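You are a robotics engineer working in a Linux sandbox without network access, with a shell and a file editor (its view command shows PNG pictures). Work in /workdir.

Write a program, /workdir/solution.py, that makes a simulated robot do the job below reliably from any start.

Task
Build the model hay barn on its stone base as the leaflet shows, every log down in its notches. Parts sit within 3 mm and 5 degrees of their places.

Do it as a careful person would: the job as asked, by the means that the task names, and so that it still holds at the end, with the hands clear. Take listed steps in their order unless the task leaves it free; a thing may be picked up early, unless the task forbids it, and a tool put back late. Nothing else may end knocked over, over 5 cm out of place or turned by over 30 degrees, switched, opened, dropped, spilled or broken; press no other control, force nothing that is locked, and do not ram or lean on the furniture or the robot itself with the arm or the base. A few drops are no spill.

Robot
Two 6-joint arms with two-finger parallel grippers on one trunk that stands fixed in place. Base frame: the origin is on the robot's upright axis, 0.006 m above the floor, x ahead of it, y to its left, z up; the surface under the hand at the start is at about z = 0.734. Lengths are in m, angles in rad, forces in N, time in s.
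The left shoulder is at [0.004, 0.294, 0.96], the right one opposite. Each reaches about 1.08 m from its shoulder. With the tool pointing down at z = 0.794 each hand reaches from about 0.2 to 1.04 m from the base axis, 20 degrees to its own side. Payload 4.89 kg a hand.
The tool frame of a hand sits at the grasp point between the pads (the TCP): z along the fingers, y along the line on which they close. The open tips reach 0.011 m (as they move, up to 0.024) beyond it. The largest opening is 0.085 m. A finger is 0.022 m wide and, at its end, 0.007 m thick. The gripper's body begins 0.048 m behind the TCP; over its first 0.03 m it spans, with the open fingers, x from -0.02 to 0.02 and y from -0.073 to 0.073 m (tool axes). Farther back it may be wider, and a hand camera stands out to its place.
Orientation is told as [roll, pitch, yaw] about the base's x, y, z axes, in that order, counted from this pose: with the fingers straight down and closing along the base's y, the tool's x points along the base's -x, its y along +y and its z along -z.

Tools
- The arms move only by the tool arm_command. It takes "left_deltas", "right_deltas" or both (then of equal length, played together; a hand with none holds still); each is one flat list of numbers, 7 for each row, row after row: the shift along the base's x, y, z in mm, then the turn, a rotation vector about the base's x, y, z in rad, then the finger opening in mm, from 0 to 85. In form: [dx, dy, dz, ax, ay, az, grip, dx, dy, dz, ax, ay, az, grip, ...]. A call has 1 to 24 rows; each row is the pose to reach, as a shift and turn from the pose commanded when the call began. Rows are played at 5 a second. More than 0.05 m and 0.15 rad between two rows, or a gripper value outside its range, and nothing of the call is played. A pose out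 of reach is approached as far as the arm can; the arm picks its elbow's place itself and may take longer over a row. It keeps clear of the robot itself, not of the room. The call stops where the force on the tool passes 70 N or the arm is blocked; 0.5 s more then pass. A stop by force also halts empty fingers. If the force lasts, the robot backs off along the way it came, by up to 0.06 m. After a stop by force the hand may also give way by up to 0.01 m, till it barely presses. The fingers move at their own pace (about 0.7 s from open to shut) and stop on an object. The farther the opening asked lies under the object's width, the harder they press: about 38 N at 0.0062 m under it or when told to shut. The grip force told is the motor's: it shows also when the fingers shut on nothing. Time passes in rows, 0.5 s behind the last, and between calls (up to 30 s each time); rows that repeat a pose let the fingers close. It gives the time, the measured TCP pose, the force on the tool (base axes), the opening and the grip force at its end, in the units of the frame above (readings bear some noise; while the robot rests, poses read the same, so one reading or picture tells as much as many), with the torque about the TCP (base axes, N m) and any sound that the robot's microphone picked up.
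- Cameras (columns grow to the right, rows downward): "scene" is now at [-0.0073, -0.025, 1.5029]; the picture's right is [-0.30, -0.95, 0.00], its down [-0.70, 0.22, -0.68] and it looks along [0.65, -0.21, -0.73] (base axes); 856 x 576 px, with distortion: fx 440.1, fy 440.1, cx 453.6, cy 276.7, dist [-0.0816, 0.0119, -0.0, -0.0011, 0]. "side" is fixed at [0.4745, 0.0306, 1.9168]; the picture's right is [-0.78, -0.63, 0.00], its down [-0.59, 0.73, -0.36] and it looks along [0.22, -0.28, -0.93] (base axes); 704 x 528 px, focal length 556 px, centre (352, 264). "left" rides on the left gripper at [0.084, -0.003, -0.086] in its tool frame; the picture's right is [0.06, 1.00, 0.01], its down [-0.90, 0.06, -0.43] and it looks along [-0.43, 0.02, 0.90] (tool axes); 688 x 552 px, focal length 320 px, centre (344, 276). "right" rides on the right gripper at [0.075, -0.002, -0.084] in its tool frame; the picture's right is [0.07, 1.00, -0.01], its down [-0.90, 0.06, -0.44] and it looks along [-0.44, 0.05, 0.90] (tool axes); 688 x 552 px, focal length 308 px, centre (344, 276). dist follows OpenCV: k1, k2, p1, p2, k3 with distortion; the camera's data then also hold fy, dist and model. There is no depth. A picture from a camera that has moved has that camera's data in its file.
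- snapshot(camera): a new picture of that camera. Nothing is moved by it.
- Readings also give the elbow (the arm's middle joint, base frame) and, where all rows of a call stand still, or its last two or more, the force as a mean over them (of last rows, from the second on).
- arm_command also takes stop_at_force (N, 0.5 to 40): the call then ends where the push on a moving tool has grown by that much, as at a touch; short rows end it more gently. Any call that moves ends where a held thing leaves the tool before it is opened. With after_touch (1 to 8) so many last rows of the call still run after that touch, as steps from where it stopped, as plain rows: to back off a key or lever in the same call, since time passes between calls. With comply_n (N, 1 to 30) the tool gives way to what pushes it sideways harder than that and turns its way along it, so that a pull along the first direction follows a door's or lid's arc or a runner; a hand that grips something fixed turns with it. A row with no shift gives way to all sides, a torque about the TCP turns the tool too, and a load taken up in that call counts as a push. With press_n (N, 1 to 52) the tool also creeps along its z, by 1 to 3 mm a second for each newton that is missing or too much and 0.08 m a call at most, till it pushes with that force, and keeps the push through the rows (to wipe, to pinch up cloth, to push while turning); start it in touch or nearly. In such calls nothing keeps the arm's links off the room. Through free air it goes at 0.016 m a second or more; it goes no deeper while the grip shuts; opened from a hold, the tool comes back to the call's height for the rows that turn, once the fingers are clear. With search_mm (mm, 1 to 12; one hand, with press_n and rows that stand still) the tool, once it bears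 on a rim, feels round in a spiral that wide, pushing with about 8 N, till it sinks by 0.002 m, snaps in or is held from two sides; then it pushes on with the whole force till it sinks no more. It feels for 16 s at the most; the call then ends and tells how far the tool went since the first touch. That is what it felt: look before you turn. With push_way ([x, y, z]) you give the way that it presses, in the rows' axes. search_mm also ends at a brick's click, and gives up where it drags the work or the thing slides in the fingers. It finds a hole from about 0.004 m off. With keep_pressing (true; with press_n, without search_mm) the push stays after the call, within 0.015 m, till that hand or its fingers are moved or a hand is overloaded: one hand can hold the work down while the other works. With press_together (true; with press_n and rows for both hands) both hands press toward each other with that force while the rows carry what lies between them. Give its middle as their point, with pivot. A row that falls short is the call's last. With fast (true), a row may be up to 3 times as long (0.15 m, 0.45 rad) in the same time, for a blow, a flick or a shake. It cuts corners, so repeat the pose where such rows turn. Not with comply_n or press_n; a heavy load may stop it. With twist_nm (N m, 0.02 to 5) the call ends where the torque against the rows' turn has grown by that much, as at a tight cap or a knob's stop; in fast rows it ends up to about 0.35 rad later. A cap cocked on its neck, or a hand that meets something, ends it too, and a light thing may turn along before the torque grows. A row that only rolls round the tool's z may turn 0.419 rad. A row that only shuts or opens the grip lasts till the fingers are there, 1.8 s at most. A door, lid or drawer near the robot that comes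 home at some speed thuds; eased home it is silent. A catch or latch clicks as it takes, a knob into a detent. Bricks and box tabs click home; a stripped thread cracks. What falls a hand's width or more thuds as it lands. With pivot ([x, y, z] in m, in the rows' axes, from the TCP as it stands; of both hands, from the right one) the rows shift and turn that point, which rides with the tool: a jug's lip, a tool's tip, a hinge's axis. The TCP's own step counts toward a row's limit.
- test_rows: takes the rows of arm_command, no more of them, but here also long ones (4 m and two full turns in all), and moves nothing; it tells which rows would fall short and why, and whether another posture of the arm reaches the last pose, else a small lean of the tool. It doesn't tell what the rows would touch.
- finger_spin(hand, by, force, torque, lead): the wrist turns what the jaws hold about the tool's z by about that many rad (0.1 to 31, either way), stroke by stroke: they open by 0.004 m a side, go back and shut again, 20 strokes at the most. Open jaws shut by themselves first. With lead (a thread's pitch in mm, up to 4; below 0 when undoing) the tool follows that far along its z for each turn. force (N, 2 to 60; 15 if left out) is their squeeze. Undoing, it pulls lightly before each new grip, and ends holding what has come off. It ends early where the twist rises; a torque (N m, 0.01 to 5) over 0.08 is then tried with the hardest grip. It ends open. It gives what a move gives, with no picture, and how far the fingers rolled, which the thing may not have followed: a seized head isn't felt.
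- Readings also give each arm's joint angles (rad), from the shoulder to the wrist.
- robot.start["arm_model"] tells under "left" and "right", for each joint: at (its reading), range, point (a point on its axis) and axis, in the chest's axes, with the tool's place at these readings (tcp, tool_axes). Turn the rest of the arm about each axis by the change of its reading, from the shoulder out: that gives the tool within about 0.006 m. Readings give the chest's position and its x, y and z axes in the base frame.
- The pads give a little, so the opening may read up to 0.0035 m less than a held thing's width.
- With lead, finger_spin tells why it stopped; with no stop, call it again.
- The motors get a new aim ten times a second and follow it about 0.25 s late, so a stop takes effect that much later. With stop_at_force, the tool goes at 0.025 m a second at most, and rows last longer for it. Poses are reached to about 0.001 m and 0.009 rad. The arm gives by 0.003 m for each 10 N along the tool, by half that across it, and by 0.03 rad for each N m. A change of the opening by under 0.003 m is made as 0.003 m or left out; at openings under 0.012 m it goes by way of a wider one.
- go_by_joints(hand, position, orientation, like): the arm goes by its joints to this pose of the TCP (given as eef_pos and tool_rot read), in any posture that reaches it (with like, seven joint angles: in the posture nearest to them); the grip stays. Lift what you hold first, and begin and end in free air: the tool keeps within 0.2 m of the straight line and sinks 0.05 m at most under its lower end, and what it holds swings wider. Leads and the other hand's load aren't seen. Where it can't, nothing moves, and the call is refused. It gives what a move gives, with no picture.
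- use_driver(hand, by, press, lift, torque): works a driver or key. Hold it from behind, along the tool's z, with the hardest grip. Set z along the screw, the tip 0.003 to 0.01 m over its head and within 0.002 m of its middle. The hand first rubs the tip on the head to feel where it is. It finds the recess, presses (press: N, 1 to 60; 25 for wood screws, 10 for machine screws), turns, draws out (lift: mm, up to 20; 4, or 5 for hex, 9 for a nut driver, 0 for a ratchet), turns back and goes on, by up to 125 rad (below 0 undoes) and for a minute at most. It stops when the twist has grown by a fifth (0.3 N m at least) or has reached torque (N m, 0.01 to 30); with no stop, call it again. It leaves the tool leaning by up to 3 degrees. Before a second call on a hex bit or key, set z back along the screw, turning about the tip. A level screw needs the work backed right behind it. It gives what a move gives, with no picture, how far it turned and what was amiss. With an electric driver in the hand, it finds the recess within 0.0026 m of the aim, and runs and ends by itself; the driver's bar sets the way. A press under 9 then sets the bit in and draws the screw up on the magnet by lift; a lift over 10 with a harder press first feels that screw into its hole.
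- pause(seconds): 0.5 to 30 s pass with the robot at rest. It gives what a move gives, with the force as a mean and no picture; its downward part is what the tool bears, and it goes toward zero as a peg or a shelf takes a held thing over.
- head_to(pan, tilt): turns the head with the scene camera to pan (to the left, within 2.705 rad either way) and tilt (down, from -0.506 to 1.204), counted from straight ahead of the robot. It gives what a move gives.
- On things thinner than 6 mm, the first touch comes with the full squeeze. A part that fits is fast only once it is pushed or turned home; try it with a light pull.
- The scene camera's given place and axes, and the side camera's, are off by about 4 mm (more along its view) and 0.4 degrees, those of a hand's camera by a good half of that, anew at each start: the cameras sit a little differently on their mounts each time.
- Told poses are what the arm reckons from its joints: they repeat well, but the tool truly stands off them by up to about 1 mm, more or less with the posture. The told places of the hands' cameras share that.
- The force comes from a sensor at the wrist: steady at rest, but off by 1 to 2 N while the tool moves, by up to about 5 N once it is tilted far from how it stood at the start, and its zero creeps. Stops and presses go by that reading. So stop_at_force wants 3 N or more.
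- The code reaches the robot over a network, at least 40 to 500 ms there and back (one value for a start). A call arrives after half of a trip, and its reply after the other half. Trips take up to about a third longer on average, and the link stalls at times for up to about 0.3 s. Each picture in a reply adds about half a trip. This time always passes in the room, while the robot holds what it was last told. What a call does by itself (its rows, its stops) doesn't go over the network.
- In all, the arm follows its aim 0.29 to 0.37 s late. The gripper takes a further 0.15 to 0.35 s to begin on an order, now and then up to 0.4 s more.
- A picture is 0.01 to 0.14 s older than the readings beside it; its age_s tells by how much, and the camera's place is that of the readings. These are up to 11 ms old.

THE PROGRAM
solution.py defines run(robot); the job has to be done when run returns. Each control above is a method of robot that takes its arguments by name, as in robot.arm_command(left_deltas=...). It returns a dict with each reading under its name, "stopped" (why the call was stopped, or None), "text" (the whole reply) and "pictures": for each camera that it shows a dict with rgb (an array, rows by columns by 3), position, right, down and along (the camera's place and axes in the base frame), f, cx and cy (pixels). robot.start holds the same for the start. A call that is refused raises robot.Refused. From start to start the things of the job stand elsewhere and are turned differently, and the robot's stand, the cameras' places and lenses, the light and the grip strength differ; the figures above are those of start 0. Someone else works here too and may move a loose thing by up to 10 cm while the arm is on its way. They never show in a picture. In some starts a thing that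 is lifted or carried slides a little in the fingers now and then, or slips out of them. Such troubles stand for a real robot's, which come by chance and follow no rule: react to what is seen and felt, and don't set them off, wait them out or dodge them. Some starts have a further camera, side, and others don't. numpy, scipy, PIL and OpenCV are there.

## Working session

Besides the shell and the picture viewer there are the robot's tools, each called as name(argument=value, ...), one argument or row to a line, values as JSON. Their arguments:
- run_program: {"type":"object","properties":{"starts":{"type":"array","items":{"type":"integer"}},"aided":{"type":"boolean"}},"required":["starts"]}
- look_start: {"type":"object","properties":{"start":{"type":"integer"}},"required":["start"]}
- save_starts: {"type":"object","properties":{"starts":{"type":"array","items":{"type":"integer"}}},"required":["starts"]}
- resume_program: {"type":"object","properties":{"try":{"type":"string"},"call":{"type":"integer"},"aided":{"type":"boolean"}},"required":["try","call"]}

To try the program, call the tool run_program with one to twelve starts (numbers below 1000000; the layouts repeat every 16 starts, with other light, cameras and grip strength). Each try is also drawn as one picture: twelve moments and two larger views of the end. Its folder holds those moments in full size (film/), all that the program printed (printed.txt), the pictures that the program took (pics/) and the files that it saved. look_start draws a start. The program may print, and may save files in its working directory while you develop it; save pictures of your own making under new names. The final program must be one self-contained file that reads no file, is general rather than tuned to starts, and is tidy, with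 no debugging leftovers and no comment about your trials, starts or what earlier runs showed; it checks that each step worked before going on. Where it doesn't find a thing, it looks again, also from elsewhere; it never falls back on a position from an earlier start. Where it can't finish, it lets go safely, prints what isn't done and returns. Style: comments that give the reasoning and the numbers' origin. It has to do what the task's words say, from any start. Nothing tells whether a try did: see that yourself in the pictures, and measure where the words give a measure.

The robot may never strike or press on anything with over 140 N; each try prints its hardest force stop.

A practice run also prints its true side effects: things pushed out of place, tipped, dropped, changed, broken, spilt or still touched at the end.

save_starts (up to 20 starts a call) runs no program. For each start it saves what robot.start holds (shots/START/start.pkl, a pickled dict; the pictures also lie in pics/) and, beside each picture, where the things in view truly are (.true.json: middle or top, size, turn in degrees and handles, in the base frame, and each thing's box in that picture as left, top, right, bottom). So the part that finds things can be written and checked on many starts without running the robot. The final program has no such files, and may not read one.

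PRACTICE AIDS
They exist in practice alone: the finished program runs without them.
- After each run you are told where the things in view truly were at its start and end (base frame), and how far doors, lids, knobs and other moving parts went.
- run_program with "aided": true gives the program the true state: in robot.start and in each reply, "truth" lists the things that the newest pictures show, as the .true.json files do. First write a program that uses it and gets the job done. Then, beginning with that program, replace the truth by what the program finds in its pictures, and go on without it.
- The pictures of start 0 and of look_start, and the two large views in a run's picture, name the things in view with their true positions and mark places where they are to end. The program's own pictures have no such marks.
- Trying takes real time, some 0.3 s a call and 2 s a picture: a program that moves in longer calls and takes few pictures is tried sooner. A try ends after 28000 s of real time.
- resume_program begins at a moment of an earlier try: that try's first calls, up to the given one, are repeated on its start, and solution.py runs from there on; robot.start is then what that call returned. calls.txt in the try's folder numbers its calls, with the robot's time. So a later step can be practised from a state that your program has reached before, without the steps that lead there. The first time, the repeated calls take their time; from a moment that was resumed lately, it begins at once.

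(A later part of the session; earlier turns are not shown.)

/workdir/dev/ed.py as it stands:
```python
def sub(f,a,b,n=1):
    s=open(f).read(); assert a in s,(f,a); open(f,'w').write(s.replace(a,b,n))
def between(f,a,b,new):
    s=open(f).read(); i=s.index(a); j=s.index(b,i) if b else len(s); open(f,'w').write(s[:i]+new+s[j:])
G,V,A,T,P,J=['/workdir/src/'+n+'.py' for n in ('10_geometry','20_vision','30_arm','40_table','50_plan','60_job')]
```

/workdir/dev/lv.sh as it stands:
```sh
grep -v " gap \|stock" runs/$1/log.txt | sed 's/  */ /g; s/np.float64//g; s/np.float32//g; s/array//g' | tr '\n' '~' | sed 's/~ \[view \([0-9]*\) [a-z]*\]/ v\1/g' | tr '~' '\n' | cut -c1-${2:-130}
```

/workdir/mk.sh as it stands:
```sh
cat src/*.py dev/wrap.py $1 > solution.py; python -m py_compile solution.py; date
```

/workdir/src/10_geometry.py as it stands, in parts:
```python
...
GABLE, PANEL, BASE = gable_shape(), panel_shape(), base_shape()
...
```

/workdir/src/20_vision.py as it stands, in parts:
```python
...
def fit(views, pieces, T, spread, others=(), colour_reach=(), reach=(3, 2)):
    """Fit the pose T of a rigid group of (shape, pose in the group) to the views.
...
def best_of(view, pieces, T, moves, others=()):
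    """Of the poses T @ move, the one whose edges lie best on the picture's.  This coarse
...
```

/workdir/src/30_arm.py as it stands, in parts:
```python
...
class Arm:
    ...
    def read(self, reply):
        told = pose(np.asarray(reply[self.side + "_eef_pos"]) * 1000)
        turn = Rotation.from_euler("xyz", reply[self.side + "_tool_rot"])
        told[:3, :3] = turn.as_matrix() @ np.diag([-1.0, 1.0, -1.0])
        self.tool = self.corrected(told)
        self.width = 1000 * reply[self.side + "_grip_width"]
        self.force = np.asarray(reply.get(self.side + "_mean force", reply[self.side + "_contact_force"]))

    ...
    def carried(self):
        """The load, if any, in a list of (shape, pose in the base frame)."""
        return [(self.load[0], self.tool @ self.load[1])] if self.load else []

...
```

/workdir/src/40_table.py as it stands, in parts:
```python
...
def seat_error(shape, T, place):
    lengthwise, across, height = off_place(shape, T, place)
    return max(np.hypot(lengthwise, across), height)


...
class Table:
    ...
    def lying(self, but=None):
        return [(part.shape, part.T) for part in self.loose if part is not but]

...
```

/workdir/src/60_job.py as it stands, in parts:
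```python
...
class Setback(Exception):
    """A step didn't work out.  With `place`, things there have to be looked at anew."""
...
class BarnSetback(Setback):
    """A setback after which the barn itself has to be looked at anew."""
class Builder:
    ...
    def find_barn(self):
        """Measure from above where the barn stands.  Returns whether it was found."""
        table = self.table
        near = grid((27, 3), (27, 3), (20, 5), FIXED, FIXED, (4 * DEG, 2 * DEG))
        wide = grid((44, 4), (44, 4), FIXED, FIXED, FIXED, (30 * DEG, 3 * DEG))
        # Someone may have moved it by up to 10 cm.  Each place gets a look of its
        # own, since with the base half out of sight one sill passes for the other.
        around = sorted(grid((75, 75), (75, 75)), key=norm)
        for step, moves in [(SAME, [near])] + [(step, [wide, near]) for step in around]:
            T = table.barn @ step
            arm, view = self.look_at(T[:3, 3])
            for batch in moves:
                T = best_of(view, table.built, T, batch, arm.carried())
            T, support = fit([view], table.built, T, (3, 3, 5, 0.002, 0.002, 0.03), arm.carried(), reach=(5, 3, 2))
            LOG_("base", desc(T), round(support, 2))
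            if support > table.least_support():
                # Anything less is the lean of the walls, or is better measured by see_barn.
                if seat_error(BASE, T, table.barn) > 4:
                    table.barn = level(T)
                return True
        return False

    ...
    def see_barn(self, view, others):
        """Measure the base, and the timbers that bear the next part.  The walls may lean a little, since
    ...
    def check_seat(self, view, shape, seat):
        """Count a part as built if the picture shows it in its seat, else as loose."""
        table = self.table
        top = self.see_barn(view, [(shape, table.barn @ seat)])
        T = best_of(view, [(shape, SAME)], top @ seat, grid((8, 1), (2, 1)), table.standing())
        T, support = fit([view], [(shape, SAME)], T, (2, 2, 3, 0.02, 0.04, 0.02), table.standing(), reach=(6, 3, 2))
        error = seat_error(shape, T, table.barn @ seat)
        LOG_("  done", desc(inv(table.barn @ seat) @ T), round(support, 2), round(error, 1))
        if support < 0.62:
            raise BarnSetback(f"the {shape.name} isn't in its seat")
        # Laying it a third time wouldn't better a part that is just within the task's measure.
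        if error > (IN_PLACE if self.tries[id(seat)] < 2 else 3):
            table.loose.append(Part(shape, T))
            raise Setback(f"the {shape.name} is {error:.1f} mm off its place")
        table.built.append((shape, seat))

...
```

run_program(
  starts=[400,401,402,404,405,406],
)

```text
start 400: the program ran to its end; ended at 707 s after 368 calls; force stops 0; side effects: none; picture: runs/025_start400/film.png
truly, at the start (base frame, m): barn base middle [0.599, -0.148, 0.75], turned 135.0 degrees; short log middle [0.741, 0.115, 0.745], turned -176.0 degrees; short log middle [0.782, -0.477, 0.745], turned -26.0 degrees; long log middle [0.674, -0.697, 0.745], turned 171.0 degrees; long log middle [0.68, -0.646, 0.745], turned 180.0 degrees; short log middle [0.849, -0.611, 0.745], turned -2.0 degrees; short log middle [0.651, -0.579, 0.745], turned 3.0 degrees; long log middle [0.679, -0.514, 0.745], turned 165.0 degrees; long log middle [0.984, -0.568, 0.745], turned -67.0 degrees; short log middle [0.911, -0.711, 0.745], turned 148.0 degrees; short log middle [0.67, -0.33, 0.745], turned -165.0 degrees; long log middle [0.737, 0.064, 0.745], turned -6.0 degrees; long log middle [0.719, 0.004, 0.745], turned 1.0 degrees; long log middle [0.783, -0.257, 0.745], turned -87.0 degrees; gable middle [0.652, 0.162, 0.756], turned -173.0 degrees; roof panel middle [0.907, 0.07, 0.744], turned -84.0 degrees
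truly, at the end (base frame, m): barn base middle [0.599, -0.148, 0.75], turned 135.0 degrees; short log middle [0.551, -0.102, 0.789], turned -134.0 degrees; short log middle [0.646, -0.194, 0.767], turned 45.0 degrees; long log middle [0.629, -0.117, 0.823], turned 136.0 degrees; long log middle [0.568, -0.18, 0.823], turned 136.0 degrees; short log middle [0.646, -0.194, 0.812], turned 45.0 degrees; short log middle [0.646, -0.194, 0.789], turned 46.0 degrees; long log middle [0.568, -0.179, 0.801], turned 136.0 degrees; long log middle [0.598, -0.148, 0.868], turned -44.0 degrees; short log middle [0.551, -0.102, 0.812], turned -134.0 degrees; short log middle [0.552, -0.101, 0.767], turned -134.0 degrees; long log middle [0.568, -0.179, 0.778], turned -44.0 degrees; long log middle [0.63, -0.116, 0.778], turned -44.0 degrees; long log middle [0.629, -0.116, 0.801], turned 136.0 degrees; gable middle [0.551, -0.102, 0.846], turned -134.0 degrees; roof panel middle [0.561, -0.185, 0.862], turned -44.0 degrees
the barn doesn't look as it should
the short log doesn't lie as it did
The barn is built.

start 401: the program ran to its end; ended at 1563 s after 916 calls; force stops 0; side effects: none; picture: runs/025_start401/film.png
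truly, at the start (base frame, m): barn base middle [0.745, -0.024, 0.754], turned -88.0 degrees; short log middle [1.091, -0.401, 0.749], turned -32.0 degrees; short log middle [0.707, -0.503, 0.749], turned 13.0 degrees; long log middle [0.806, -0.308, 0.749], turned 8.0 degrees; long log middle [0.746, 0.166, 0.749], turned 9.0 degrees; short log middle [0.764, -0.187, 0.749], turned 171.0 degrees; short log middle [0.725, -0.253, 0.749], turned 177.0 degrees; long log middle [0.749, 0.243, 0.749], turned 5.0 degrees; long log middle [0.481, 0.287, 0.749], turned 4.0 degrees; short log middle [1.025, -0.28, 0.749], turned -152.0 degrees; short log middle [0.577, 0.079, 0.749], turned -116.0 degrees; long log middle [0.959, -0.461, 0.749], turned -59.0 degrees; long log middle [0.75, -0.418, 0.749], turned 179.0 degrees; long log middle [0.567, -0.407, 0.749], turned 41.0 degrees; gable middle [0.689, 0.452, 0.76], turned 162.0 degrees; roof panel middle [0.962, 0.356, 0.748], turned -30.0 degrees
truly, at the end (base frame, m): barn base middle [0.747, -0.021, 0.754], turned -88.0 degrees; short log middle [0.745, 0.045, 0.815], turned 2.0 degrees; short log middle [0.745, 0.045, 0.793], turned 2.0 degrees; long log middle [0.791, -0.02, 0.804], turned 92.0 degrees; long log middle [0.704, -0.023, 0.781], turned -88.0 degrees; short log middle [0.749, -0.087, 0.77], turned -178.0 degrees; short log middle [0.75, -0.087, 0.793], turned -178.0 degrees; long log middle [0.792, -0.02, 0.781], turned -88.0 degrees; long log middle [0.703, -0.022, 0.804], turned -88.0 degrees; short log middle [0.749, -0.087, 0.815], turned -178.0 degrees; short log middle [0.745, 0.045, 0.77], turned -178.0 degrees; long log middle [0.747, -0.022, 0.872], turned 92.0 degrees; long log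 middle [0.703, -0.023, 0.827], turned -88.0 degrees; long log middle [0.791, -0.02, 0.827], turned 92.0 degrees; gable middle [0.748, -0.088, 0.849], turned -178.0 degrees; roof panel middle [0.693, -0.022, 0.865], turned -88.0 degrees
the short log is 6.6 mm off its place
the short log is 6.3 mm off its place
the short log is 6.6 mm off its place
the short log is 6.3 mm off its place
the short log is 6.5 mm off its place
the short log is 6.2 mm off its place
the short log is 6.1 mm off its place
the short log is 6.2 mm off its place
the short log is 6.8 mm off its place
the short log is 6.1 mm off its place
the short log is 5.9 mm off its place
the short log is 6.1 mm off its place
the short log is 6.0 mm off its place
the short log is 6.2 mm off its place
the short log is 6.0 mm off its place
the short log is 5.0 mm off its place
the short log is 5.1 mm off its place
the short log is 5.1 mm off its place
the short log is 5.2 mm off its place
the short log is 5.2 mm off its place
the short log is 5.0 mm off its place
the short log is 5.0 mm off its place
the short log is 4.8 mm off its place
the short log is 4.8 mm off its place
the short log is 5.0 mm off its place
the short log is 4.8 mm off its place
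the short log is 4.7 mm off its place
the short log is 4.9 mm off its place
the short log is 4.6 mm off its place
the short log is 4.6 mm off its place
the short log is 4.4 mm off its place
the short log is 4.2 mm off its place
the short log is 4.3 mm off its place
the short log is 3.7 mm off its place
the short log is 3.6 mm off its place
the short log is 3.8 mm off its place
the short log is 3.3 mm off its place
the short log is 3.6 mm off its place
the short log is 3.5 mm off its place
the short log is 2.5 mm off its place
the long log is 2.3 mm off its place
The barn is built.

start 402: the program ran to its end; ended at 744 s after 364 calls; force stops 0; side effects: none; picture: runs/025_start402/film.png
truly, at the start (base frame, m): barn base middle [0.658, -0.166, 0.754], turned -2.0 degrees; short log middle [0.792, -0.573, 0.749], turned -32.0 degrees; short log middle [0.592, -0.366, 0.749], turned 18.0 degrees; long log middle [0.547, -0.479, 0.749], turned 165.0 degrees; long log middle [0.658, 0.109, 0.749], turned -176.0 degrees; short log middle [0.846, -0.666, 0.749], turned 178.0 degrees; short log middle [0.956, -0.53, 0.749], turned 13.0 degrees; long log middle [0.817, -0.434, 0.749], turned -152.0 degrees; long log middle [0.671, 0.158, 0.749], turned -171.0 degrees; short log middle [0.642, -0.667, 0.749], turned 83.0 degrees; short log middle [0.629, -0.558, 0.749], turned -20.0 degrees; long log middle [0.53, -0.611, 0.749], turned -72.0 degrees; long log middle [0.667, 0.051, 0.749], turned 10.0 degrees; long log middle [0.782, -0.018, 0.749], turned 4.0 degrees; gable middle [0.82, 0.216, 0.76], turned -90.0 degrees; roof panel middle [0.991, 0.185, 0.748], turned 161.0 degrees
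truly, at the end (base frame, m): barn base middle [0.658, -0.166, 0.754], turned -2.0 degrees; short log middle [0.725, -0.168, 0.793], turned 88.0 degrees; short log middle [0.592, -0.164, 0.77], turned -92.0 degrees; long log middle [0.657, -0.21, 0.804], turned 178.0 degrees; long log middle [0.66, -0.122, 0.804], turned 178.0 degrees; short log middle [0.724, -0.169, 0.815], turned -92.0 degrees; short log middle [0.592, -0.164, 0.815], turned 88.0 degrees; long log middle [0.657, -0.211, 0.827], turned 178.0 degrees; long log middle [0.66, -0.123, 0.827], turned 178.0 degrees; short log middle [0.593, -0.164, 0.793], turned -92.0 degrees; short log middle [0.724, -0.169, 0.77], turned 88.0 degrees; long log middle [0.658, -0.167, 0.872], turned -3.0 degrees; long log middle [0.657, -0.21, 0.781], turned -2.0 degrees; long log middle [0.66, -0.122, 0.781], turned -2.0 degrees; gable middle [0.724, -0.169, 0.849], turned -92.0 degrees; roof panel middle [0.66, -0.113, 0.865], turned 178.0 degrees
the barn doesn't look as it should
the fingers didn't get hold of the short log
a short log slipped out
The barn is built.

start 404: the program ran to its end; ended at 720 s after 353 calls; force stops 0; side effects: none; picture: runs/025_start404/film.png
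truly, at the start (base frame, m): barn base middle [0.699, -0.224, 0.749], turned 12.0 degrees; short log middle [0.539, -0.451, 0.744], turned 72.0 degrees; short log middle [0.746, -0.761, 0.744], turned -20.0 degrees; long log middle [0.758, -0.493, 0.744], turned 0.0 degrees; long log middle [0.738, 0.006, 0.744], turned 7.0 degrees; short log middle [0.883, -0.611, 0.744], turned 8.0 degrees; short log middle [0.904, -0.547, 0.744], turned 10.0 degrees; long log middle [0.892, -0.408, 0.744], turned -17.0 degrees; long log middle [0.655, -0.637, 0.744], turned 11.0 degrees; short log middle [1.014, -0.697, 0.744], turned 105.0 degrees; short log middle [0.708, -0.56, 0.744], turned 8.0 degrees; long log middle [0.764, 0.059, 0.744], turned 0.0 degrees; long log middle [0.772, 0.103, 0.744], turned -4.0 degrees; long log middle [0.82, -0.042, 0.744], turned 4.0 degrees; gable middle [0.797, 0.213, 0.755], turned -8.0 degrees; roof panel middle [1.012, 0.096, 0.743], turned -26.0 degrees
truly, at the end (base frame, m): barn base middle [0.699, -0.224, 0.749], turned 12.0 degrees; short log middle [0.635, -0.238, 0.766], turned 102.0 degrees; short log middle [0.635, -0.238, 0.811], turned -78.0 degrees; long log middle [0.709, -0.267, 0.8], turned 12.0 degrees; long log middle [0.69, -0.181, 0.8], turned 12.0 degrees; short log middle [0.635, -0.238, 0.788], turned -78.0 degrees; short log middle [0.764, -0.21, 0.788], turned -78.0 degrees; long log middle [0.708, -0.267, 0.777], turned 12.0 degrees; long log middle [0.699, -0.225, 0.867], turned 13.0 degrees; short log middle [0.764, -0.21, 0.811], turned 102.0 degrees; short log middle [0.764, -0.21, 0.766], turned -78.0 degrees; long log middle [0.69, -0.181, 0.822], turned 13.0 degrees; long log middle [0.709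, -0.267, 0.822], turned 13.0 degrees; long log middle [0.69, -0.181, 0.777], turned 12.0 degrees; gable middle [0.635, -0.239, 0.845], turned -77.0 degrees; roof panel middle [0.688, -0.173, 0.861], turned 13.0 degrees
the barn doesn't look as it should
The barn is built.

start 405: the program ran to its end; ended at 1020 s after 505 calls; force stops 0; side effects: none; picture: runs/025_start405/film.png
truly, at the start (base frame, m): barn base middle [0.848, -0.06, 0.753], turned -86.0 degrees; short log middle [0.823, 0.112, 0.748], turned -163.0 degrees; short log middle [0.743, -0.509, 0.748], turned 65.0 degrees; long log middle [0.676, 0.019, 0.748], turned -73.0 degrees; long log middle [0.765, -0.258, 0.748], turned 1.0 degrees; short log middle [1.07, -0.456, 0.748], turned 9.0 degrees; short log middle [0.945, -0.42, 0.748], turned 106.0 degrees; long log middle [0.791, -0.342, 0.748], turned -9.0 degrees; long log middle [0.841, 0.253, 0.748], turned -8.0 degrees; short log middle [0.831, 0.211, 0.748], turned 173.0 degrees; short log middle [0.895, -0.612, 0.748], turned -170.0 degrees; long log middle [0.866, 0.443, 0.748], turned -168.0 degrees; long log middle [0.781, -0.409, 0.748], turned 1.0 degrees; long log middle [1.089, -0.514, 0.748], turned -176.0 degrees; gable middle [0.848, 0.31, 0.759], turned -4.0 degrees; roof panel middle [1.09, 0.338, 0.747], turned -122.0 degrees
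truly, at the end (base frame, m): barn base middle [0.847, -0.06, 0.753], turned -86.0 degrees; short log middle [0.843, 0.005, 0.769], turned -176.0 degrees; short log middle [0.851, -0.126, 0.792], turned 4.0 degrees; long log middle [0.803, -0.063, 0.826], turned 94.0 degrees; long log middle [0.803, -0.064, 0.78], turned 93.0 degrees; short log middle [0.843, 0.006, 0.814], turned 3.0 degrees; short log middle [0.852, -0.127, 0.769], turned -176.0 degrees; long log middle [0.846, -0.06, 0.871], turned 94.0 degrees; long log middle [0.803, -0.063, 0.803], turned -87.0 degrees; short log middle [0.843, 0.005, 0.792], turned -177.0 degrees; short log middle [0.851, -0.126, 0.814], turned -176.0 degrees; long log middle [0.891, -0.058, 0.803], turned 94.0 degrees; long log middle [0.891, -0.058, 0.78], turned 94.0 degrees; long log middle [0.891, -0.057, 0.826], turned -86.0 degrees; gable middle [0.842, 0.006, 0.848], turned 3.0 degrees; roof panel middle [0.793, -0.064, 0.864], turned 94.0 degrees
the barn doesn't look as it should
a long log slipped out
a long log slipped out
a long log slipped out
a long log slipped out
the roof panel is 2.3 mm off its place
The barn is built.

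start 406: the program ran to its end; ended at 823 s after 405 calls; force stops 0; side effects: none; picture: runs/025_start406/film.png
truly, at the start (base frame, m): barn base middle [0.71, -0.114, 0.749], turned -85.0 degrees; short log middle [0.757, 0.055, 0.744], turned 179.0 degrees; short log middle [0.609, -0.572, 0.744], turned 24.0 degrees; long log middle [0.632, -0.404, 0.744], turned -9.0 degrees; long log middle [0.803, -0.654, 0.744], turned -175.0 degrees; short log middle [0.884, -0.538, 0.744], turned -1.0 degrees; short log middle [0.952, -0.382, 0.744], turned -2.0 degrees; long log middle [0.713, -0.281, 0.744], turned -6.0 degrees; long log middle [0.75, 0.205, 0.744], turned -179.0 degrees; short log middle [0.922, -0.474, 0.744], turned -19.0 degrees; short log middle [0.621, -0.444, 0.744], turned -9.0 degrees; long log middle [0.833, 0.144, 0.744], turned -6.0 degrees; long log middle [0.747, 0.099, 0.744], turned -4.0 degrees; long log middle [0.721, -0.329, 0.744], turned 177.0 degrees; gable middle [0.695, 0.28, 0.755], turned 13.0 degrees; roof panel middle [1.037, 0.217, 0.743], turned 91.0 degrees
truly, at the end (base frame, m): barn base middle [0.71, -0.114, 0.749], turned -85.0 degrees; short log middle [0.704, -0.048, 0.766], turned -175.0 degrees; short log middle [0.715, -0.179, 0.811], turned 4.0 degrees; long log middle [0.666, -0.116, 0.822], turned 94.0 degrees; long log middle [0.754, -0.11, 0.822], turned -86.0 degrees; short log middle [0.705, -0.048, 0.788], turned 5.0 degrees; short log middle [0.715, -0.18, 0.766], turned 5.0 degrees; long log middle [0.666, -0.117, 0.777], turned 95.0 degrees; long log middle [0.666, -0.117, 0.8], turned 94.0 degrees; short log middle [0.715, -0.179, 0.788], turned 5.0 degrees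; short log middle [0.705, -0.048, 0.811], turned 4.0 degrees; long log middle [0.754, -0.11, 0.8], turned -86.0 degrees; long log middle [0.754, -0.11, 0.777], turned -85.0 degrees; long log middle [0.711, -0.113, 0.867], turned -86.0 degrees; gable middle [0.706, -0.047, 0.845], turned 4.0 degrees; roof panel middle [0.657, -0.117, 0.861], turned -86.0 degrees
the barn doesn't look as it should
a short log slipped out
a long log slipped out
The barn is built.
```

```bash
cd /workdir && cat > /tmp/e6.py <<'E'
exec(open('/workdir/dev/ed.py').read())
sub(J,'''            raise Setback(f"the {shape.name} is {error:.1f} mm off its place")''','''            raise BarnSetback(f"the {shape.name} is {error:.1f} mm off its place")''')
sub(J,'''            for batch in moves:
                T = best_of(view, table.built, T, batch, arm.carried())
            T, support = fit([view], table.built, T, (3, 3, 5, 0.002, 0.002, 0.03), arm.carried(), reach=(5, 3, 2))''','''            others = arm.carried() + table.lying()
            for batch in moves:
                T = best_of(view, table.built, T, batch, others)
            T, support = fit([view], table.built, T, (3, 3, 5, 0.002, 0.002, 0.03), others, reach=(5, 3, 2))''')
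sub(J,'''                # Anything less is the lean of the walls, or is better measured by see_barn.
                if seat_error(BASE, T, table.barn) > 4:''','''                # Anything less is better measured by see_barn, or is the lean of
                # the walls: each course of two logs has 0.4 mm of play to either side.
                if seat_error(BASE, T, table.barn) > 1.5 + 0.2 * len(table.built):''')
E
python /tmp/e6.py; sh dev/lv.sh 025_start405 140 | grep -B3 -A8 "mm off"; sh dev/lv.sh 025_start401 140 | grep -B8 -A8 "long log is 2.3"; for s in 400 402 404 405 406; do grep -h "FAKE" runs/025_start$s/log.txt; grep -h "^base" runs/025_start$s/log.txt | sed 's/.*\] //' | tr '\n' ' '; echo; done
```

```text
 down [ 0.4 -0.9 0.3 -0. -0.2 -0.1] [ 0.3 -0.3 0.4] v154
 base [0. 0. 0. 0.] 0.0 False lean [0.1 1. 0.7 0.1] 0.79
 done [ 1.7 -1.1 -0.6 -0. -0. 0.2] 0.8 2.3
!! the roof panel is 2.3 mm off its place v155 v156 v157 v158 v159
 stray 14307 0.49 [('roof panel', ([896.2, -58.1, 853.9, -21.8, -0.2, -86.4]), 0.69)]
studied [899.6 -59.1 863.5] 0 18 [] v160
base [846.7 -60.8 736.1 -0.1 0.1 93.7] 0.76
!! The barn is built.
cpu 114.169391931
 held [-0. -0. 0. -0.1 0. 0. ] 0.9 22.0
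 base [-0.4 0.6 0. 0.1] 0.54 True lean [-0.6 2.2 0.3 0.2] 0.93
 down [-0.1 0. 2.9 -0.1 -0.2 -0.3] [ 0.9 -0.1 0.1] v205
 held [-0. -0. 0. -0. -0. 0.] 0.95 22.0
 push [ 0.1 -0.1 -0. -0. -0. -0.3] [ 0.4 -0.1 6.5]
 shift [-0.6 2.2 -0. ] [ 0.6 -1.8 0.3] [-4.3 0.1 8.4] v206
 base [-0.5 0.6 0. 0.2] 0.45 True lean [-0.8 2.3 0.2 0.2] 0.9
 done [ 0.8 -1.9 0.6 -0. 0.2 0.1] 0.9 2.3
!! the long log is 2.3 mm off its place
long log left (0, 0, 0, 0) [791. -20.] seat 1103.4 v207
 pick True True [-1.2 0.1 1.1 -0.4 -0. -0. ] [0.84, 0.68, 0.89, 0.84]
 gripped 1111.5 22.0 [-0.8 0.3 1.1] v208
 held [ 1. -0.1 -1. 0.2 0. 0.1] 0.91 22.0 v209
 held [ 0. 0. 0. 0.1 -0. -0. ] 0.92 22.0
 base [-0.5 0.5 0. 0.2] 0.53 True lean [-0.7 2.2 0.2 0.2] 0.9
 down [-0.2 0.4 0.1 0.1 0.1 -0. ] [-0.2 0.4 1.7]
 shift [-0.3 1.8 -0. ] [ 0.2 -1.7 0.3] [-5.9 0.4 2.6] v210
FAKE 100 -9 [ 598.6 -147.4  734.3    0.     0.   135.4]
0.97 0.29 0.36 0.38 0.39 0.62 0.84 0.93 0.72 
FAKE 70 8 [ 657.9 -165.9  737.2    0.     0.   178. ]
0.93 0.24 0.87 0.9 0.83 
FAKE 100 9 [ 699.3 -224.6  733.3    0.     0.    12. ]
0.86 0.36 0.47 0.45 0.41 0.9 0.9 0.78 
FAKE 100 -10 [847.4 -60.5 736.7   0.    0.   93.6]
0.87 0.33 0.6 0.91 0.86 0.76 
FAKE 7 9 [ 709.7 -113.6  733.3    0.     0.    94.5]
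0.9 0.8 0.89 0.81 
```

```bash
cd /workdir && cat dev/slip.py; grep -h "drop at" runs/01[3-8]_*/log.txt runs/02*/log.txt | wc -l; for r in runs/01[3-8]_* runs/02*; do if ! grep -q "SEED" $r/solution.py; then grep -h -A1 "drop at" $r/log.txt | grep -v '^--' | paste - - | sed 's/.*barn//; s/  */ /g; s/slipped out//' | awk -v r=$(basename $r) '{print r,$0}'; fi; done
```

```text
# dev only: opens the fingers part way through some carries
_g0=_Spy.__getattr__;_S=dict(rng=None,arm=None,n=0)
_go=Builder.go
def _go2(self,arm,goal,opening=None):
    if _S['rng'] is None:_S['rng']=np.random.default_rng(int(abs(self.robot.start['left_eef_pos'][1])*1e4)+SEED)
    _S['arm']=(arm,self.table) if arm.load and _S['rng'].random()<PSLIP and _S['n']<NSLIP else None
    try: return _go(self,arm,goal,opening)
    finally:_S['arm']=None
Builder.go=_go2
def _g1(s,k):
    f=_g0(s,k)
    if k!='arm_command' or not _S['arm']: return f
    def g(**kw):
        arm,tb=_S['arm'];key=arm.side+'_deltas';rows=np.reshape(kw[key],(-1,7));_S['arm']=None;_S['n']+=1
        k=int(_S['rng'].integers(int(len(rows)*LATE),max(len(rows)-2,int(len(rows)*LATE)+1)));rows=rows[:k+3];rows[k:,6]=min(arm.width+25,85)
        f(**{key:rows.ravel().tolist()});d=f(**{key:[0]*7*2});d['stopped']='forced';LOG_('FORCED',k);return d
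    return g
_Spy.__getattr__=_g1
SEED,PSLIP,NSLIP,LATE=0,0.33,9,0.45
58
013_start10  [ -9. -125.6 87.3 179.9 0.3 179.5]	!! a short log 
013_start10  [ -45.3 257.2 99.7 -180. 0.1 -114.4]	!! a gable 
013_start13  [ -20.4 290.3 88.4 -179.9 -0. 7.5]	!! a short log 
013_start13  [-108.6 573.1 87. -179.2 -0.1 8.8]	!! a short log 
013_start13  [ -5.2 113.6 117.8 -179.6 0. 2.5]	!! a long log 
013_start13  [-184.5 -284. 92.1 179.8 -0.2 -5.6]	!! a roof panel 
017_start208  [-407.2 297.2 87.2 180. 0. 44.1]	!! a long log 
017_start209  [108.7 164.4 86.8 179.9 0.1 152.5]	!! a short log 
017_start213  [ 312.7 -12.1 88. -179.9 -0. 77.9]	!! a long log 
017_start215  [ -47.4 -151.6 99.6 179.6 0.2 60.3]	!! a short log 
017_start215  [-206.7 235. 87.7 -179. -0.1 39.5]	!! a short log 
018_start215  [ -14. -129.5 85.4 179.9 0.2 13.3]	!! a long log 
018_start217  [-310. -137.3 87.4 -180. 0. 103.6]	!! a long log 
018_start217  [ 179.8 178.8 87.5 -177.7 9.4 4.9]	!! a long log 
018_start219  [-145.5 -338.2 45.6 -179.7 -39.9 -136.4]	!! a roof panel 
018_start219  [-131.2 -324.5 92.5 179.7 7.6 44. ]	!! a roof panel 
018_start220  [-243.9 14.8 88. 179.6 0.2 90. ]	!! a long log 
018_start220  [-415.7 -55.2 87.6 179.9 -0.2 101.8]	!! a long log 
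018_start220  [-260.5 -247.3 88.7 180. -0.3 73.8]	!! a long log 
018_start220  [237.5 -50.3 169.2 178.3 24.1 177.7]	!! a roof panel 
024_start217  [-100.4 -7.4 74.4 -179.9 0.3 95.2]	!! a short log 
024_start217  [244.2 -50.2 86.4 179.6 -0.2 108.7]	!! a short log 
024_start402  [ 33.7 151.5 87.7 -179.9 0. 14.8]	!! a short log 
025_start402  [ 12.7 394.7 87.3 -179.4 -0.2 -58. ]	!! a short log 
025_start405  [ 28.6 84.5 85.5 -179.4 0.4 4. ]	!! a long log 
025_start405  [-139.2 15.2 87.7 -179.8 -0.3 129.9]	!! a long log 
025_start405  [-467.6 -203. 91.1 -178.6 31.7 90.8]	!! a long log 
025_start405  [ 6.9 207.3 104. -174. 33.1 161.5]	!! a long log 
025_start406  [-243.7 -104.7 87.2 179.9 0.2 75. ]	!! a short log 
025_start406  [-215.4 6. 87.1 179.7 0.4 82.9]	!! a long log 
```

```bash
cd /workdir && sed -i 's/^SEED,PSLIP,NSLIP,LATE=.*/SEED,PSLIP,NSLIP,LATE=3,0.2,7,0.4/' dev/slip.py && sh mk.sh dev/slip.py
```

```text
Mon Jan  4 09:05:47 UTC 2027
```

run_program(
  starts=[407,408,409,410,411,412,414,415],
)

```text
start 407: the program ran to its end; ended at 650 s after 336 calls; force stops 0; side effects: none; picture: runs/026_start407/film.png
truly, at the start (base frame, m): barn base middle [0.598, -0.173, 0.766], turned -18.0 degrees; short log middle [1.018, -0.519, 0.761], turned 180.0 degrees; short log middle [0.741, -0.007, 0.761], turned -179.0 degrees; long log middle [0.966, -0.468, 0.761], turned 10.0 degrees; long log middle [0.724, -0.37, 0.761], turned 10.0 degrees; short log middle [0.694, 0.176, 0.761], turned -166.0 degrees; short log middle [0.726, 0.11, 0.761], turned 7.0 degrees; long log middle [0.741, -0.311, 0.761], turned 15.0 degrees; long log middle [0.883, -0.634, 0.761], turned 180.0 degrees; short log middle [0.659, -0.434, 0.761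], turned -5.0 degrees; short log middle [0.728, -0.478, 0.761], turned 4.0 degrees; long log middle [0.732, -0.532, 0.761], turned -168.0 degrees; long log middle [0.711, 0.059, 0.761], turned 13.0 degrees; long log middle [0.828, -0.581, 0.761], turned 179.0 degrees; gable middle [0.597, 0.233, 0.772], turned -1.0 degrees; roof panel middle [0.928, 0.184, 0.76], turned 34.0 degrees
truly, at the end (base frame, m): barn base middle [0.598, -0.173, 0.766], turned -18.0 degrees; short log middle [0.66, -0.194, 0.828], turned -108.0 degrees; short log middle [0.66, -0.193, 0.782], turned -108.0 degrees; long log middle [0.597, -0.173, 0.884], turned -18.0 degrees; long log middle [0.584, -0.215, 0.816], turned -18.0 degrees; short log middle [0.535, -0.153, 0.828], turned -108.0 degrees; short log middle [0.535, -0.153, 0.805], turned 72.0 degrees; long log middle [0.584, -0.215, 0.794], turned -18.0 degrees; long log middle [0.611, -0.132, 0.839], turned 162.0 degrees; short log middle [0.534, -0.153, 0.782], turned 72.0 degrees; short log middle [0.66, -0.193, 0.805], turned 72.0 degrees; long log middle [0.611, -0.131, 0.816], turned 162.0 degrees; long log middle [0.611, -0.131, 0.794], turned -18.0 degrees; long log middle [0.584, -0.215, 0.839], turned 162.0 degrees; gable middle [0.534, -0.153, 0.862], turned -108.0 degrees; roof panel middle [0.581, -0.224, 0.878], turned -18.0 degrees
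a gable slipped out
a long log slipped out
The barn is built.

start 408: the program ran to its end; ended at 1037 s after 457 calls; force stops 0; side effects: none; picture: runs/026_start408/film.png
truly, at the start (base frame, m): barn base middle [0.7, -0.203, 0.754], turned -154.0 degrees; short log middle [0.964, -0.623, 0.749], turned -147.0 degrees; short log middle [0.932, -0.492, 0.749], turned 168.0 degrees; long log middle [0.594, -0.667, 0.749], turned -179.0 degrees; long log middle [0.722, -0.414, 0.749], turned 14.0 degrees; short log middle [0.604, -0.606, 0.749], turned 175.0 degrees; short log middle [0.67, 0.035, 0.749], turned 1.0 degrees; long log middle [0.826, -0.338, 0.749], turned -2.0 degrees; long log middle [0.651, 0.141, 0.749], turned 3.0 degrees; short log middle [0.753, -0.497, 0.749], turned -172.0 degrees; short log middle [0.674, -0.559, 0.749], turned -16.0 degrees; long log middle [0.767, -0.67, 0.749], turned 60.0 degrees; long log middle [0.67, 0.089, 0.749], turned -175.0 degrees; long log middle [0.727, -0.044, 0.749], turned 9.0 degrees; gable middle [0.73, 0.331, 0.76], turned -167.0 degrees; roof panel middle [1.022, 0.129, 0.748], turned -162.0 degrees
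truly, at the end (base frame, m): barn base middle [0.7, -0.203, 0.754], turned -154.0 degrees; short log middle [0.76, -0.175, 0.816], turned 115.0 degrees; short log middle [0.76, -0.175, 0.793], turned 115.0 degrees; long log middle [0.718, -0.243, 0.827], turned -155.0 degrees; long log middle [0.719, -0.243, 0.804], turned 25.0 degrees; short log middle [0.64, -0.231, 0.816], turned 115.0 degrees; short log middle [0.64, -0.231, 0.77], turned -64.0 degrees; long log middle [0.719, -0.242, 0.782], turned 25.0 degrees; long log middle [0.681, -0.163, 0.827], turned 25.0 degrees; short log middle [0.76, -0.174, 0.77], turned 116.0 degrees; short log middle [0.64, -0.231, 0.793], turned -65.0 degrees; long log middle [0.7, -0.202, 0.872], turned 25.0 degrees; long log middle [0.682, -0.163, 0.804], turned -155.0 degrees; long log middle [0.681, -0.163, 0.782], turned 25.0 degrees; gable middle [0.76, -0.175, 0.85], turned 115.0 degrees; roof panel middle [0.677, -0.154, 0.865], turned -155.0 degrees
a short log slipped out
a short log slipped out
a long log slipped out
a gable slipped out
the fingers didn't get hold of the gable
the right arm didn't get through
the gable didn't stay as it was set down
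the roof panel doesn't lie as it did
The barn is built.

start 409: the program ran to its end; ended at 949 s after 462 calls; force stops 0; side effects: none; picture: runs/026_start409/film.png
truly, at the start (base frame, m): barn base middle [0.641, -0.212, 0.755], turned 75.0 degrees; short log middle [0.662, -0.482, 0.749], turned -7.0 degrees; short log middle [0.879, -0.74, 0.749], turned 160.0 degrees; long log middle [0.792, -0.677, 0.749], turned 4.0 degrees; long log middle [0.867, -0.618, 0.749], turned -17.0 degrees; short log middle [0.841, -0.468, 0.749], turned -68.0 degrees; short log middle [0.613, -0.402, 0.749], turned -178.0 degrees; long log middle [0.644, -0.756, 0.749], turned 163.0 degrees; long log middle [0.717, 0.106, 0.749], turned -6.0 degrees; short log middle [0.747, 0.005, 0.749], turned -176.0 degrees; short log middle [0.767, 0.058, 0.749], turned -4.0 degrees; long log middle [0.693, -0.547, 0.749], turned -1.0 degrees; long log middle [0.556, -0.649, 0.749], turned -9.0 degrees; long log middle [0.745, -0.065, 0.749], turned -9.0 degrees; gable middle [0.796, 0.155, 0.761], turned -12.0 degrees; roof panel middle [0.991, 0.118, 0.748], turned -129.0 degrees
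truly, at the end (base frame, m): barn base middle [0.641, -0.212, 0.755], turned 75.0 degrees; short log middle [0.624, -0.276, 0.794], turned -15.0 degrees; short log middle [0.657, -0.148, 0.816], turned 165.0 degrees; long log middle [0.598, -0.2, 0.828], turned -105.0 degrees; long log middle [0.683, -0.223, 0.828], turned 75.0 degrees; short log middle [0.624, -0.276, 0.816], turned -15.0 degrees; short log middle [0.624, -0.276, 0.771], turned 165.0 degrees; long log middle [0.64, -0.212, 0.873], turned -105.0 degrees; long log middle [0.598, -0.2, 0.782], turned -105.0 degrees; short log middle [0.657, -0.148, 0.771], turned 165.0 degrees; short log middle [0.657, -0.148, 0.794], turned -15.0 degrees; long log middle [0.683, -0.222, 0.805], turned 76.0 degrees; long log middle [0.598, -0.2, 0.805], turned 76.0 degrees; long log middle [0.683, -0.223, 0.782], turned 75.0 degrees; gable middle [0.658, -0.149, 0.85], turned -15.0 degrees; roof panel middle [0.589, -0.199, 0.866], turned 75.0 degrees
a short log slipped out
a short log slipped out
a long log slipped out
a short log slipped out
a long log slipped out
a long log slipped out
the long log is 2.3 mm off its place
The barn is built.

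start 410: the program ran to its end; ended at 777 s after 355 calls; force stops 0; side effects: none; picture: runs/026_start410/film.png
truly, at the start (base frame, m): barn base middle [0.612, 0.061, 0.747], turned 13.0 degrees; short log middle [0.998, -0.243, 0.742], turned -14.0 degrees; short log middle [0.533, -0.251, 0.742], turned 179.0 degrees; long log middle [0.773, -0.465, 0.742], turned -156.0 degrees; long log middle [0.852, -0.178, 0.742], turned -81.0 degrees; short log middle [0.665, 0.406, 0.742], turned 3.0 degrees; short log middle [0.72, -0.406, 0.742], turned 9.0 degrees; long log middle [0.711, -0.131, 0.742], turned -3.0 degrees; long log middle [1.033, -0.432, 0.742], turned 174.0 degrees; short log middle [0.696, -0.179, 0.742], turned -9.0 degrees; short log middle [0.687, 0.225, 0.742], turned 180.0 degrees; long log middle [0.673, 0.338, 0.742], turned 9.0 degrees; long log middle [0.689, 0.271, 0.742], turned -1.0 degrees; long log middle [0.738, -0.299, 0.742], turned -163.0 degrees; gable middle [0.513, 0.302, 0.753], turned 78.0 degrees; roof panel middle [0.883, 0.397, 0.741], turned 92.0 degrees
truly, at the end (base frame, m): barn base middle [0.612, 0.061, 0.747], turned 13.0 degrees; short log middle [0.677, 0.076, 0.808], turned 103.0 degrees; short log middle [0.548, 0.046, 0.786], turned 103.0 degrees; long log middle [0.602, 0.104, 0.82], turned -167.0 degrees; long log middle [0.622, 0.018, 0.82], turned 13.0 degrees; short log middle [0.677, 0.076, 0.786], turned -77.0 degrees; short log middle [0.548, 0.046, 0.808], turned 103.0 degrees; long log middle [0.622, 0.018, 0.774], turned 13.0 degrees; long log middle [0.612, 0.06, 0.865], turned -167.0 degrees; short log middle [0.548, 0.046, 0.763], turned -77.0 degrees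; short log middle [0.677, 0.075, 0.763], turned 103.0 degrees; long log middle [0.603, 0.104, 0.797], turned 13.0 degrees; long log middle [0.602, 0.104, 0.774], turned 13.0 degrees; long log middle [0.622, 0.018, 0.797], turned -167.0 degrees; gable middle [0.547, 0.046, 0.842], turned 103.0 degrees; roof panel middle [0.6, 0.113, 0.858], turned 13.0 degrees
a long log slipped out
the short log is 2.2 mm off its place
a gable slipped out
The barn is built.

start 411: the program ran to its end; ended at 1107 s after 482 calls; force stops 0; side effects: none; picture: runs/026_start411/film.png
truly, at the start (base frame, m): barn base middle [0.654, -0.172, 0.759], turned -179.0 degrees; short log middle [0.984, -0.525, 0.754], turned 13.0 degrees; short log middle [0.778, -0.593, 0.754], turned -34.0 degrees; long log middle [0.777, -0.381, 0.754], turned 20.0 degrees; long log middle [0.81, -0.296, 0.754], turned 0.0 degrees; short log middle [0.691, 0.079, 0.754], turned -170.0 degrees; short log middle [0.619, -0.648, 0.754], turned 96.0 degrees; long log middle [1.059, -0.375, 0.754], turned -179.0 degrees; long log middle [0.744, 0.205, 0.754], turned 9.0 degrees; short log middle [0.964, -0.607, 0.754], turned 20.0 degrees; short log middle [0.682, 0.019, 0.754], turned 0.0 degrees; long log middle [0.699, 0.131, 0.754], turned 10.0 degrees; long log middle [1.041, -0.452, 0.754], turned 1.0 degrees; long log middle [0.76, -0.482, 0.754], turned -156.0 degrees; gable middle [0.749, 0.283, 0.765], turned 23.0 degrees; roof panel middle [0.966, 0.284, 0.753], turned -105.0 degrees
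truly, at the end (base frame, m): barn base middle [0.654, -0.172, 0.759], turned -179.0 degrees; short log middle [0.72, -0.172, 0.82], turned 90.0 degrees; short log middle [0.72, -0.171, 0.798], turned 91.0 degrees; long log middle [0.654, -0.171, 0.877], turned 1.0 degrees; long log middle [0.654, -0.216, 0.786], turned 1.0 degrees; short log middle [0.719, -0.17, 0.775], turned 91.0 degrees; short log middle [0.587, -0.173, 0.798], turned -89.0 degrees; long log middle [0.653, -0.128, 0.832], turned -179.0 degrees; long log middle [0.653, -0.128, 0.809], turned 0.0 degrees; short log middle [0.588, -0.172, 0.82], turned 91.0 degrees; short log middle [0.587, -0.172, 0.775], turned -89.0 degrees; long log middle [0.653, -0.127, 0.786], turned 1.0 degrees; long log middle [0.654, -0.216, 0.832], turned 1.0 degrees; long log middle [0.654, -0.216, 0.809], turned 0.0 degrees; gable middle [0.588, -0.172, 0.854], turned -89.0 degrees; roof panel middle [0.655, -0.225, 0.87], turned -180.0 degrees
the short log doesn't lie as it did
a short log slipped out
a short log slipped out
a long log slipped out
a long log slipped out
a long log slipped out
a gable slipped out
a gable slipped out
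The barn is built.

start 412: the program ran to its end; ended at 941 s after 467 calls; force stops 0; side effects: none; picture: runs/026_start412/film.png
truly, at the start (base frame, m): barn base middle [0.768, -0.139, 0.749], turned -105.0 degrees; short log middle [0.894, -0.574, 0.743], turned 69.0 degrees; short log middle [0.773, 0.056, 0.743], turned 178.0 degrees; long log middle [1.025, -0.42, 0.743], turned -29.0 degrees; long log middle [0.692, -0.37, 0.743], turned 165.0 degrees; short log middle [0.686, 0.125, 0.743], turned 26.0 degrees; short log middle [0.569, -0.494, 0.743], turned 25.0 degrees; long log middle [0.688, -0.31, 0.743], turned -13.0 degrees; long log middle [0.831, 0.2, 0.743], turned -8.0 degrees; short log middle [0.918, -0.459, 0.743], turned 5.0 degrees; short log middle [0.722, -0.467, 0.743], turned -10.0 degrees; long log middle [0.823, 0.367, 0.743], turned -180.0 degrees; long log middle [1.09, -0.543, 0.743], turned -151.0 degrees; long log middle [0.715, -0.556, 0.743], turned 177.0 degrees; gable middle [0.882, 0.242, 0.754], turned -5.0 degrees; roof panel middle [0.973, 0.038, 0.742], turned -91.0 degrees
truly, at the end (base frame, m): barn base middle [0.768, -0.139, 0.749], turned -105.0 degrees; short log middle [0.785, -0.075, 0.81], turned 165.0 degrees; short log middle [0.785, -0.075, 0.765], turned 165.0 degrees; long log middle [0.768, -0.139, 0.867], turned 75.0 degrees; long log middle [0.81, -0.15, 0.776], turned -105.0 degrees; short log middle [0.784, -0.075, 0.788], turned -15.0 degrees; short log middle [0.751, -0.203, 0.81], turned -15.0 degrees; long log middle [0.725, -0.128, 0.776], turned 75.0 degrees; long log middle [0.725, -0.128, 0.799], turned -105.0 degrees; short log middle [0.751, -0.203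, 0.788], turned -15.0 degrees; short log middle [0.751, -0.203, 0.765], turned -15.0 degrees; long log middle [0.725, -0.127, 0.822], turned 75.0 degrees; long log middle [0.81, -0.15, 0.822], turned -105.0 degrees; long log middle [0.81, -0.15, 0.799], turned -105.0 degrees; gable middle [0.785, -0.075, 0.844], turned -15.0 degrees; roof panel middle [0.819, -0.153, 0.86], turned -105.0 degrees
a short log slipped out
the barn doesn't look as it should
a short log slipped out
a short log slipped out
a long log slipped out
The barn is built.

start 414: the program ran to its end; ended at 1205 s after 550 calls; force stops 0; side effects: none; picture: runs/026_start414/film.png
truly, at the start (base frame, m): barn base middle [0.603, -0.153, 0.755], turned 3.0 degrees; short log middle [0.691, 0.137, 0.75], turned 9.0 degrees; short log middle [0.739, -0.437, 0.75], turned -16.0 degrees; long log middle [0.512, -0.51, 0.75], turned -5.0 degrees; long log middle [0.702, -0.362, 0.75], turned -18.0 degrees; short log middle [0.855, -0.644, 0.75], turned 87.0 degrees; short log middle [0.706, -0.576, 0.75], turned -16.0 degrees; long log middle [0.724, -0.296, 0.75], turned -8.0 degrees; long log middle [0.688, 0.182, 0.75], turned 4.0 degrees; short log middle [0.931, -0.376, 0.75], turned -10.0 degrees; short log middle [0.715, -0.501, 0.75], turned -2.0 degrees; long log middle [0.909, -0.527, 0.75], turned 167.0 degrees; long log middle [0.716, 0.069, 0.75], turned 9.0 degrees; long log middle [0.721, -0.004, 0.75], turned -2.0 degrees; gable middle [0.695, 0.284, 0.761], turned -19.0 degrees; roof panel middle [0.905, 0.134, 0.749], turned -105.0 degrees
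truly, at the end (base frame, m): barn base middle [0.603, -0.153, 0.755], turned 3.0 degrees; short log middle [0.669, -0.15, 0.771], turned -87.0 degrees; short log middle [0.536, -0.156, 0.771], turned 93.0 degrees; long log middle [0.605, -0.197, 0.828], turned 3.0 degrees; long log middle [0.605, -0.197, 0.805], turned 2.0 degrees; short log middle [0.537, -0.156, 0.817], turned -87.0 degrees; short log middle [0.669, -0.15, 0.817], turned 92.0 degrees; long log middle [0.605, -0.197, 0.783], turned 3.0 degrees; long log middle [0.603, -0.153, 0.873], turned 3.0 degrees; short log middle [0.669, -0.15, 0.794], turned 92.0 degrees; short log middle [0.537, -0.156, 0.794], turned 93.0 degrees; long log middle [0.601, -0.109, 0.828], turned -177.0 degrees; long log middle [0.601, -0.109, 0.783], turned 3.0 degrees; long log middle [0.601, -0.11, 0.805], turned 3.0 degrees; gable middle [0.669, -0.15, 0.851], turned -87.0 degrees; roof panel middle [0.606, -0.206, 0.867], turned 3.0 degrees
a short log slipped out
a long log slipped out
a long log slipped out
a short log slipped out
a short log slipped out
a long log slipped out
a long log slipped out
a gable slipped out
The barn is built.

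start 415: the program ran to its end; ended at 1092 s after 499 calls; force stops 0; side effects: none; picture: runs/026_start415/film.png
truly, at the start (base frame, m): barn base middle [0.812, -0.164, 0.764], turned -102.0 degrees; short log middle [0.794, -0.709, 0.759], turned 81.0 degrees; short log middle [0.692, -0.69, 0.759], turned 79.0 degrees; long log middle [0.703, -0.517, 0.759], turned -168.0 degrees; long log middle [0.719, -0.414, 0.759], turned -5.0 degrees; short log middle [0.838, -0.385, 0.759], turned 170.0 degrees; short log middle [0.798, -0.584, 0.759], turned -26.0 degrees; long log middle [0.941, -0.682, 0.759], turned 69.0 degrees; long log middle [0.974, -0.551, 0.759], turned 173.0 degrees; short log middle [1.025, -0.462, 0.759], turned -21.0 degrees; short log middle [0.706, 0.087, 0.759], turned -16.0 degrees; long log middle [0.935, 0.347, 0.759], turned -179.0 degrees; long log middle [0.758, 0.021, 0.759], turned 0.0 degrees; long log middle [0.64, -0.116, 0.759], turned 64.0 degrees; gable middle [0.793, 0.157, 0.77], turned -8.0 degrees; roof panel middle [1.05, 0.137, 0.758], turned 157.0 degrees
truly, at the end (base frame, m): barn base middle [0.812, -0.164, 0.764], turned -102.0 degrees; short log middle [0.827, -0.099, 0.803], turned 167.0 degrees; short log middle [0.798, -0.228, 0.803], turned 167.0 degrees; long log middle [0.855, -0.174, 0.815], turned -103.0 degrees; long log middle [0.769, -0.154, 0.815], turned 77.0 degrees; short log middle [0.798, -0.228, 0.781], turned 168.0 degrees; short log middle [0.827, -0.1, 0.826], turned -13.0 degrees; long log middle [0.813, -0.164, 0.882], turned -103.0 degrees; long log middle [0.855, -0.174, 0.837], turned -103.0 degrees; short log middle [0.798, -0.228, 0.826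], turned -12.0 degrees; short log middle [0.827, -0.099, 0.781], turned -12.0 degrees; long log middle [0.769, -0.154, 0.837], turned 77.0 degrees; long log middle [0.856, -0.173, 0.792], turned 78.0 degrees; long log middle [0.77, -0.154, 0.792], turned 78.0 degrees; gable middle [0.797, -0.229, 0.86], turned -13.0 degrees; roof panel middle [0.864, -0.176, 0.876], turned -103.0 degrees
a long log slipped out
a short log slipped out
a short log slipped out
a long log slipped out
a gable slipped out
a long log slipped out
a long log slipped out
The barn is built.
```

```bash
cd /workdir && sh dev/lv.sh 026_start408 170 | grep -A32 "a gable slipped"; echo; sh dev/lv.sh 026_start412 150 | grep -B8 -A8 "look as it"
```

```text
!! a gable slipped out v104 v105 v106 v107 v108
 stray 4707 0.58 [('gable', ([738.5, 302.2, 748.5, 90.3, -0.3, 10.3]), 0.92)]
studied [728.9 330.9 820. ] 4 14 []
gable left (1, -12, 0, 0) [739. 302.] table 714.9 v109
 pick True True [ 0.1 0.2 0.6 -0.7 -0.1 -0.4] [0.96]
 gripped 731.4 0.0 [0.1 0.1 0.4]
!! the fingers didn't get hold of the gable v110 v111 v112 v113 v114
 stray 4721 0.65 [('gable', ([783.6, 362.8, 748.1, 90.4, -0.4, 9.2]), 0.92)]
studied [730.9 278. 763.2] 4 14 []
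gable left (1, -12, 0, 0) [784. 363.] table 749.1 v115
 pick True True [-0.5 3.8 -0.2 6.3 0.1 -0.9] [0.79]
 gripped 765.5 44.4 [0.6 0.2 1.7] v116
 held [-0.7 2.1 0. 0.8 0. 1. ] 0.99 44.4
 hand over (0, 36, 0, 0) [579.9 7.4 802.7 45.4 -0.7 25.7] v117
 held [ 0.1 -0.2 0.1 -0.1 -0.1 0.2] 0.91 44.4
 gripped 785.5 22.0 [ 0.1 -3. 1.4] v118
 held [ 0.9 -0.1 -0.3 -0. -0.2 -0.1] 0.94 22.0 v119
 held [-0.3 0.2 0.2 0.2 -0. 0.1] 0.93 22.0
 put [585.6 -26.8 738.1 0. 0. 25.4] [ 0.5 0.5 0.2 0.4 -0.1 0. ] [ 0.5 -0.2 -0.2] v120
 pick False True [ 0.4 0.4 0.1 0.1 -0.1 0.1] [1.0]
gable right (0, 0, 0, 0) [586. -26.] seat 809.0 v121
 pick False True [ 0.3 0. -0.1 0. -0.1 0. ] [0.99]
 gripped 820.6 22.0 [ 0.4 -0.4 0.4] v122
 held [-0.3 0. -4.1 0. -0. 0. ] 0.92 22.0
FORCED 6
!! the right arm didn't get through v123
 held [ -1.6 0.1 -15.5 0.2 3.7 0. ] 0.49 22.0
 held [ 2.6 -2.3 -8.2 -4.4 18.5 -2. ] 0.5 22.0
 put [623.9 -68.5 738.1 0. 0. 17.4] [-0.7 0.3 -2.4 0.1 0.4 -0. ] [ 0. -0.5 1.2] v124
 pick False True [-35.1 0.5 -0.1 -0. 0. 0.2] [0.45]
!! the gable didn't stay as it was set down v125 v126 v127 v128 v129
 stray 3413 0.73 [('gable', ([569.8, -84.5, 738.1, 0.3, -0.3, 17.4]), 0.94)]
studied [623.9 -68.5 760.1] 4 14 []

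studied [785.2 -74.8 815.4] 13 5 []
short log right (0, 0, 0, 0) [771. -66.] seat 259.4 v45
 pick True True [ 0.5 0.2 -0.6 -0.4 -0.3 0.1] [0.92, 0.76, 0.6, 0.57]
 gripped 272.3 22.0 [ 0.5 -1.3 1. ] v46
 held [ 0.1 0. 1. -0.1 0.1 -0.1] 0.75 22.0
 held [ 0.1 -0. 1. -0.1 0.1 -0.1] 0.75 22.0 v47
 held [-0.1 -0. 0.1 -0.1 0.1 0. ] 0.86 22.0
 base [-0.2 -0. 0. 0. ] 0.82 True lean [-0.8 -0. -0.1 -0.2] 0.54
!! the barn doesn't look as it should v48
base [ 768. -139.8 733.2 0.2 -0.1 74.9] 0.84
FORCED 4
drop at [ 648.8 -116.1 820.1 -179. 0.8 -116. ] barn [ -8.7 121. 87. -179. 0.8 169. ]
!! a short log slipped out v49
base [ 768.1 -139.6 732.9 0.1 -0. 74.9] 0.8 v50 v51 v52 v53 v54
 stray 1921 0.98 [('short log', ([626.4, -81.3, 730.6, 1.7, -0.8, 56.7]), 0.85)]
studied [ 768. -139.1 733.1] 13 5 [] v55 v56 v57 v58 v59
studied [ 649.2 -116. 804.5] 13 5 []
```

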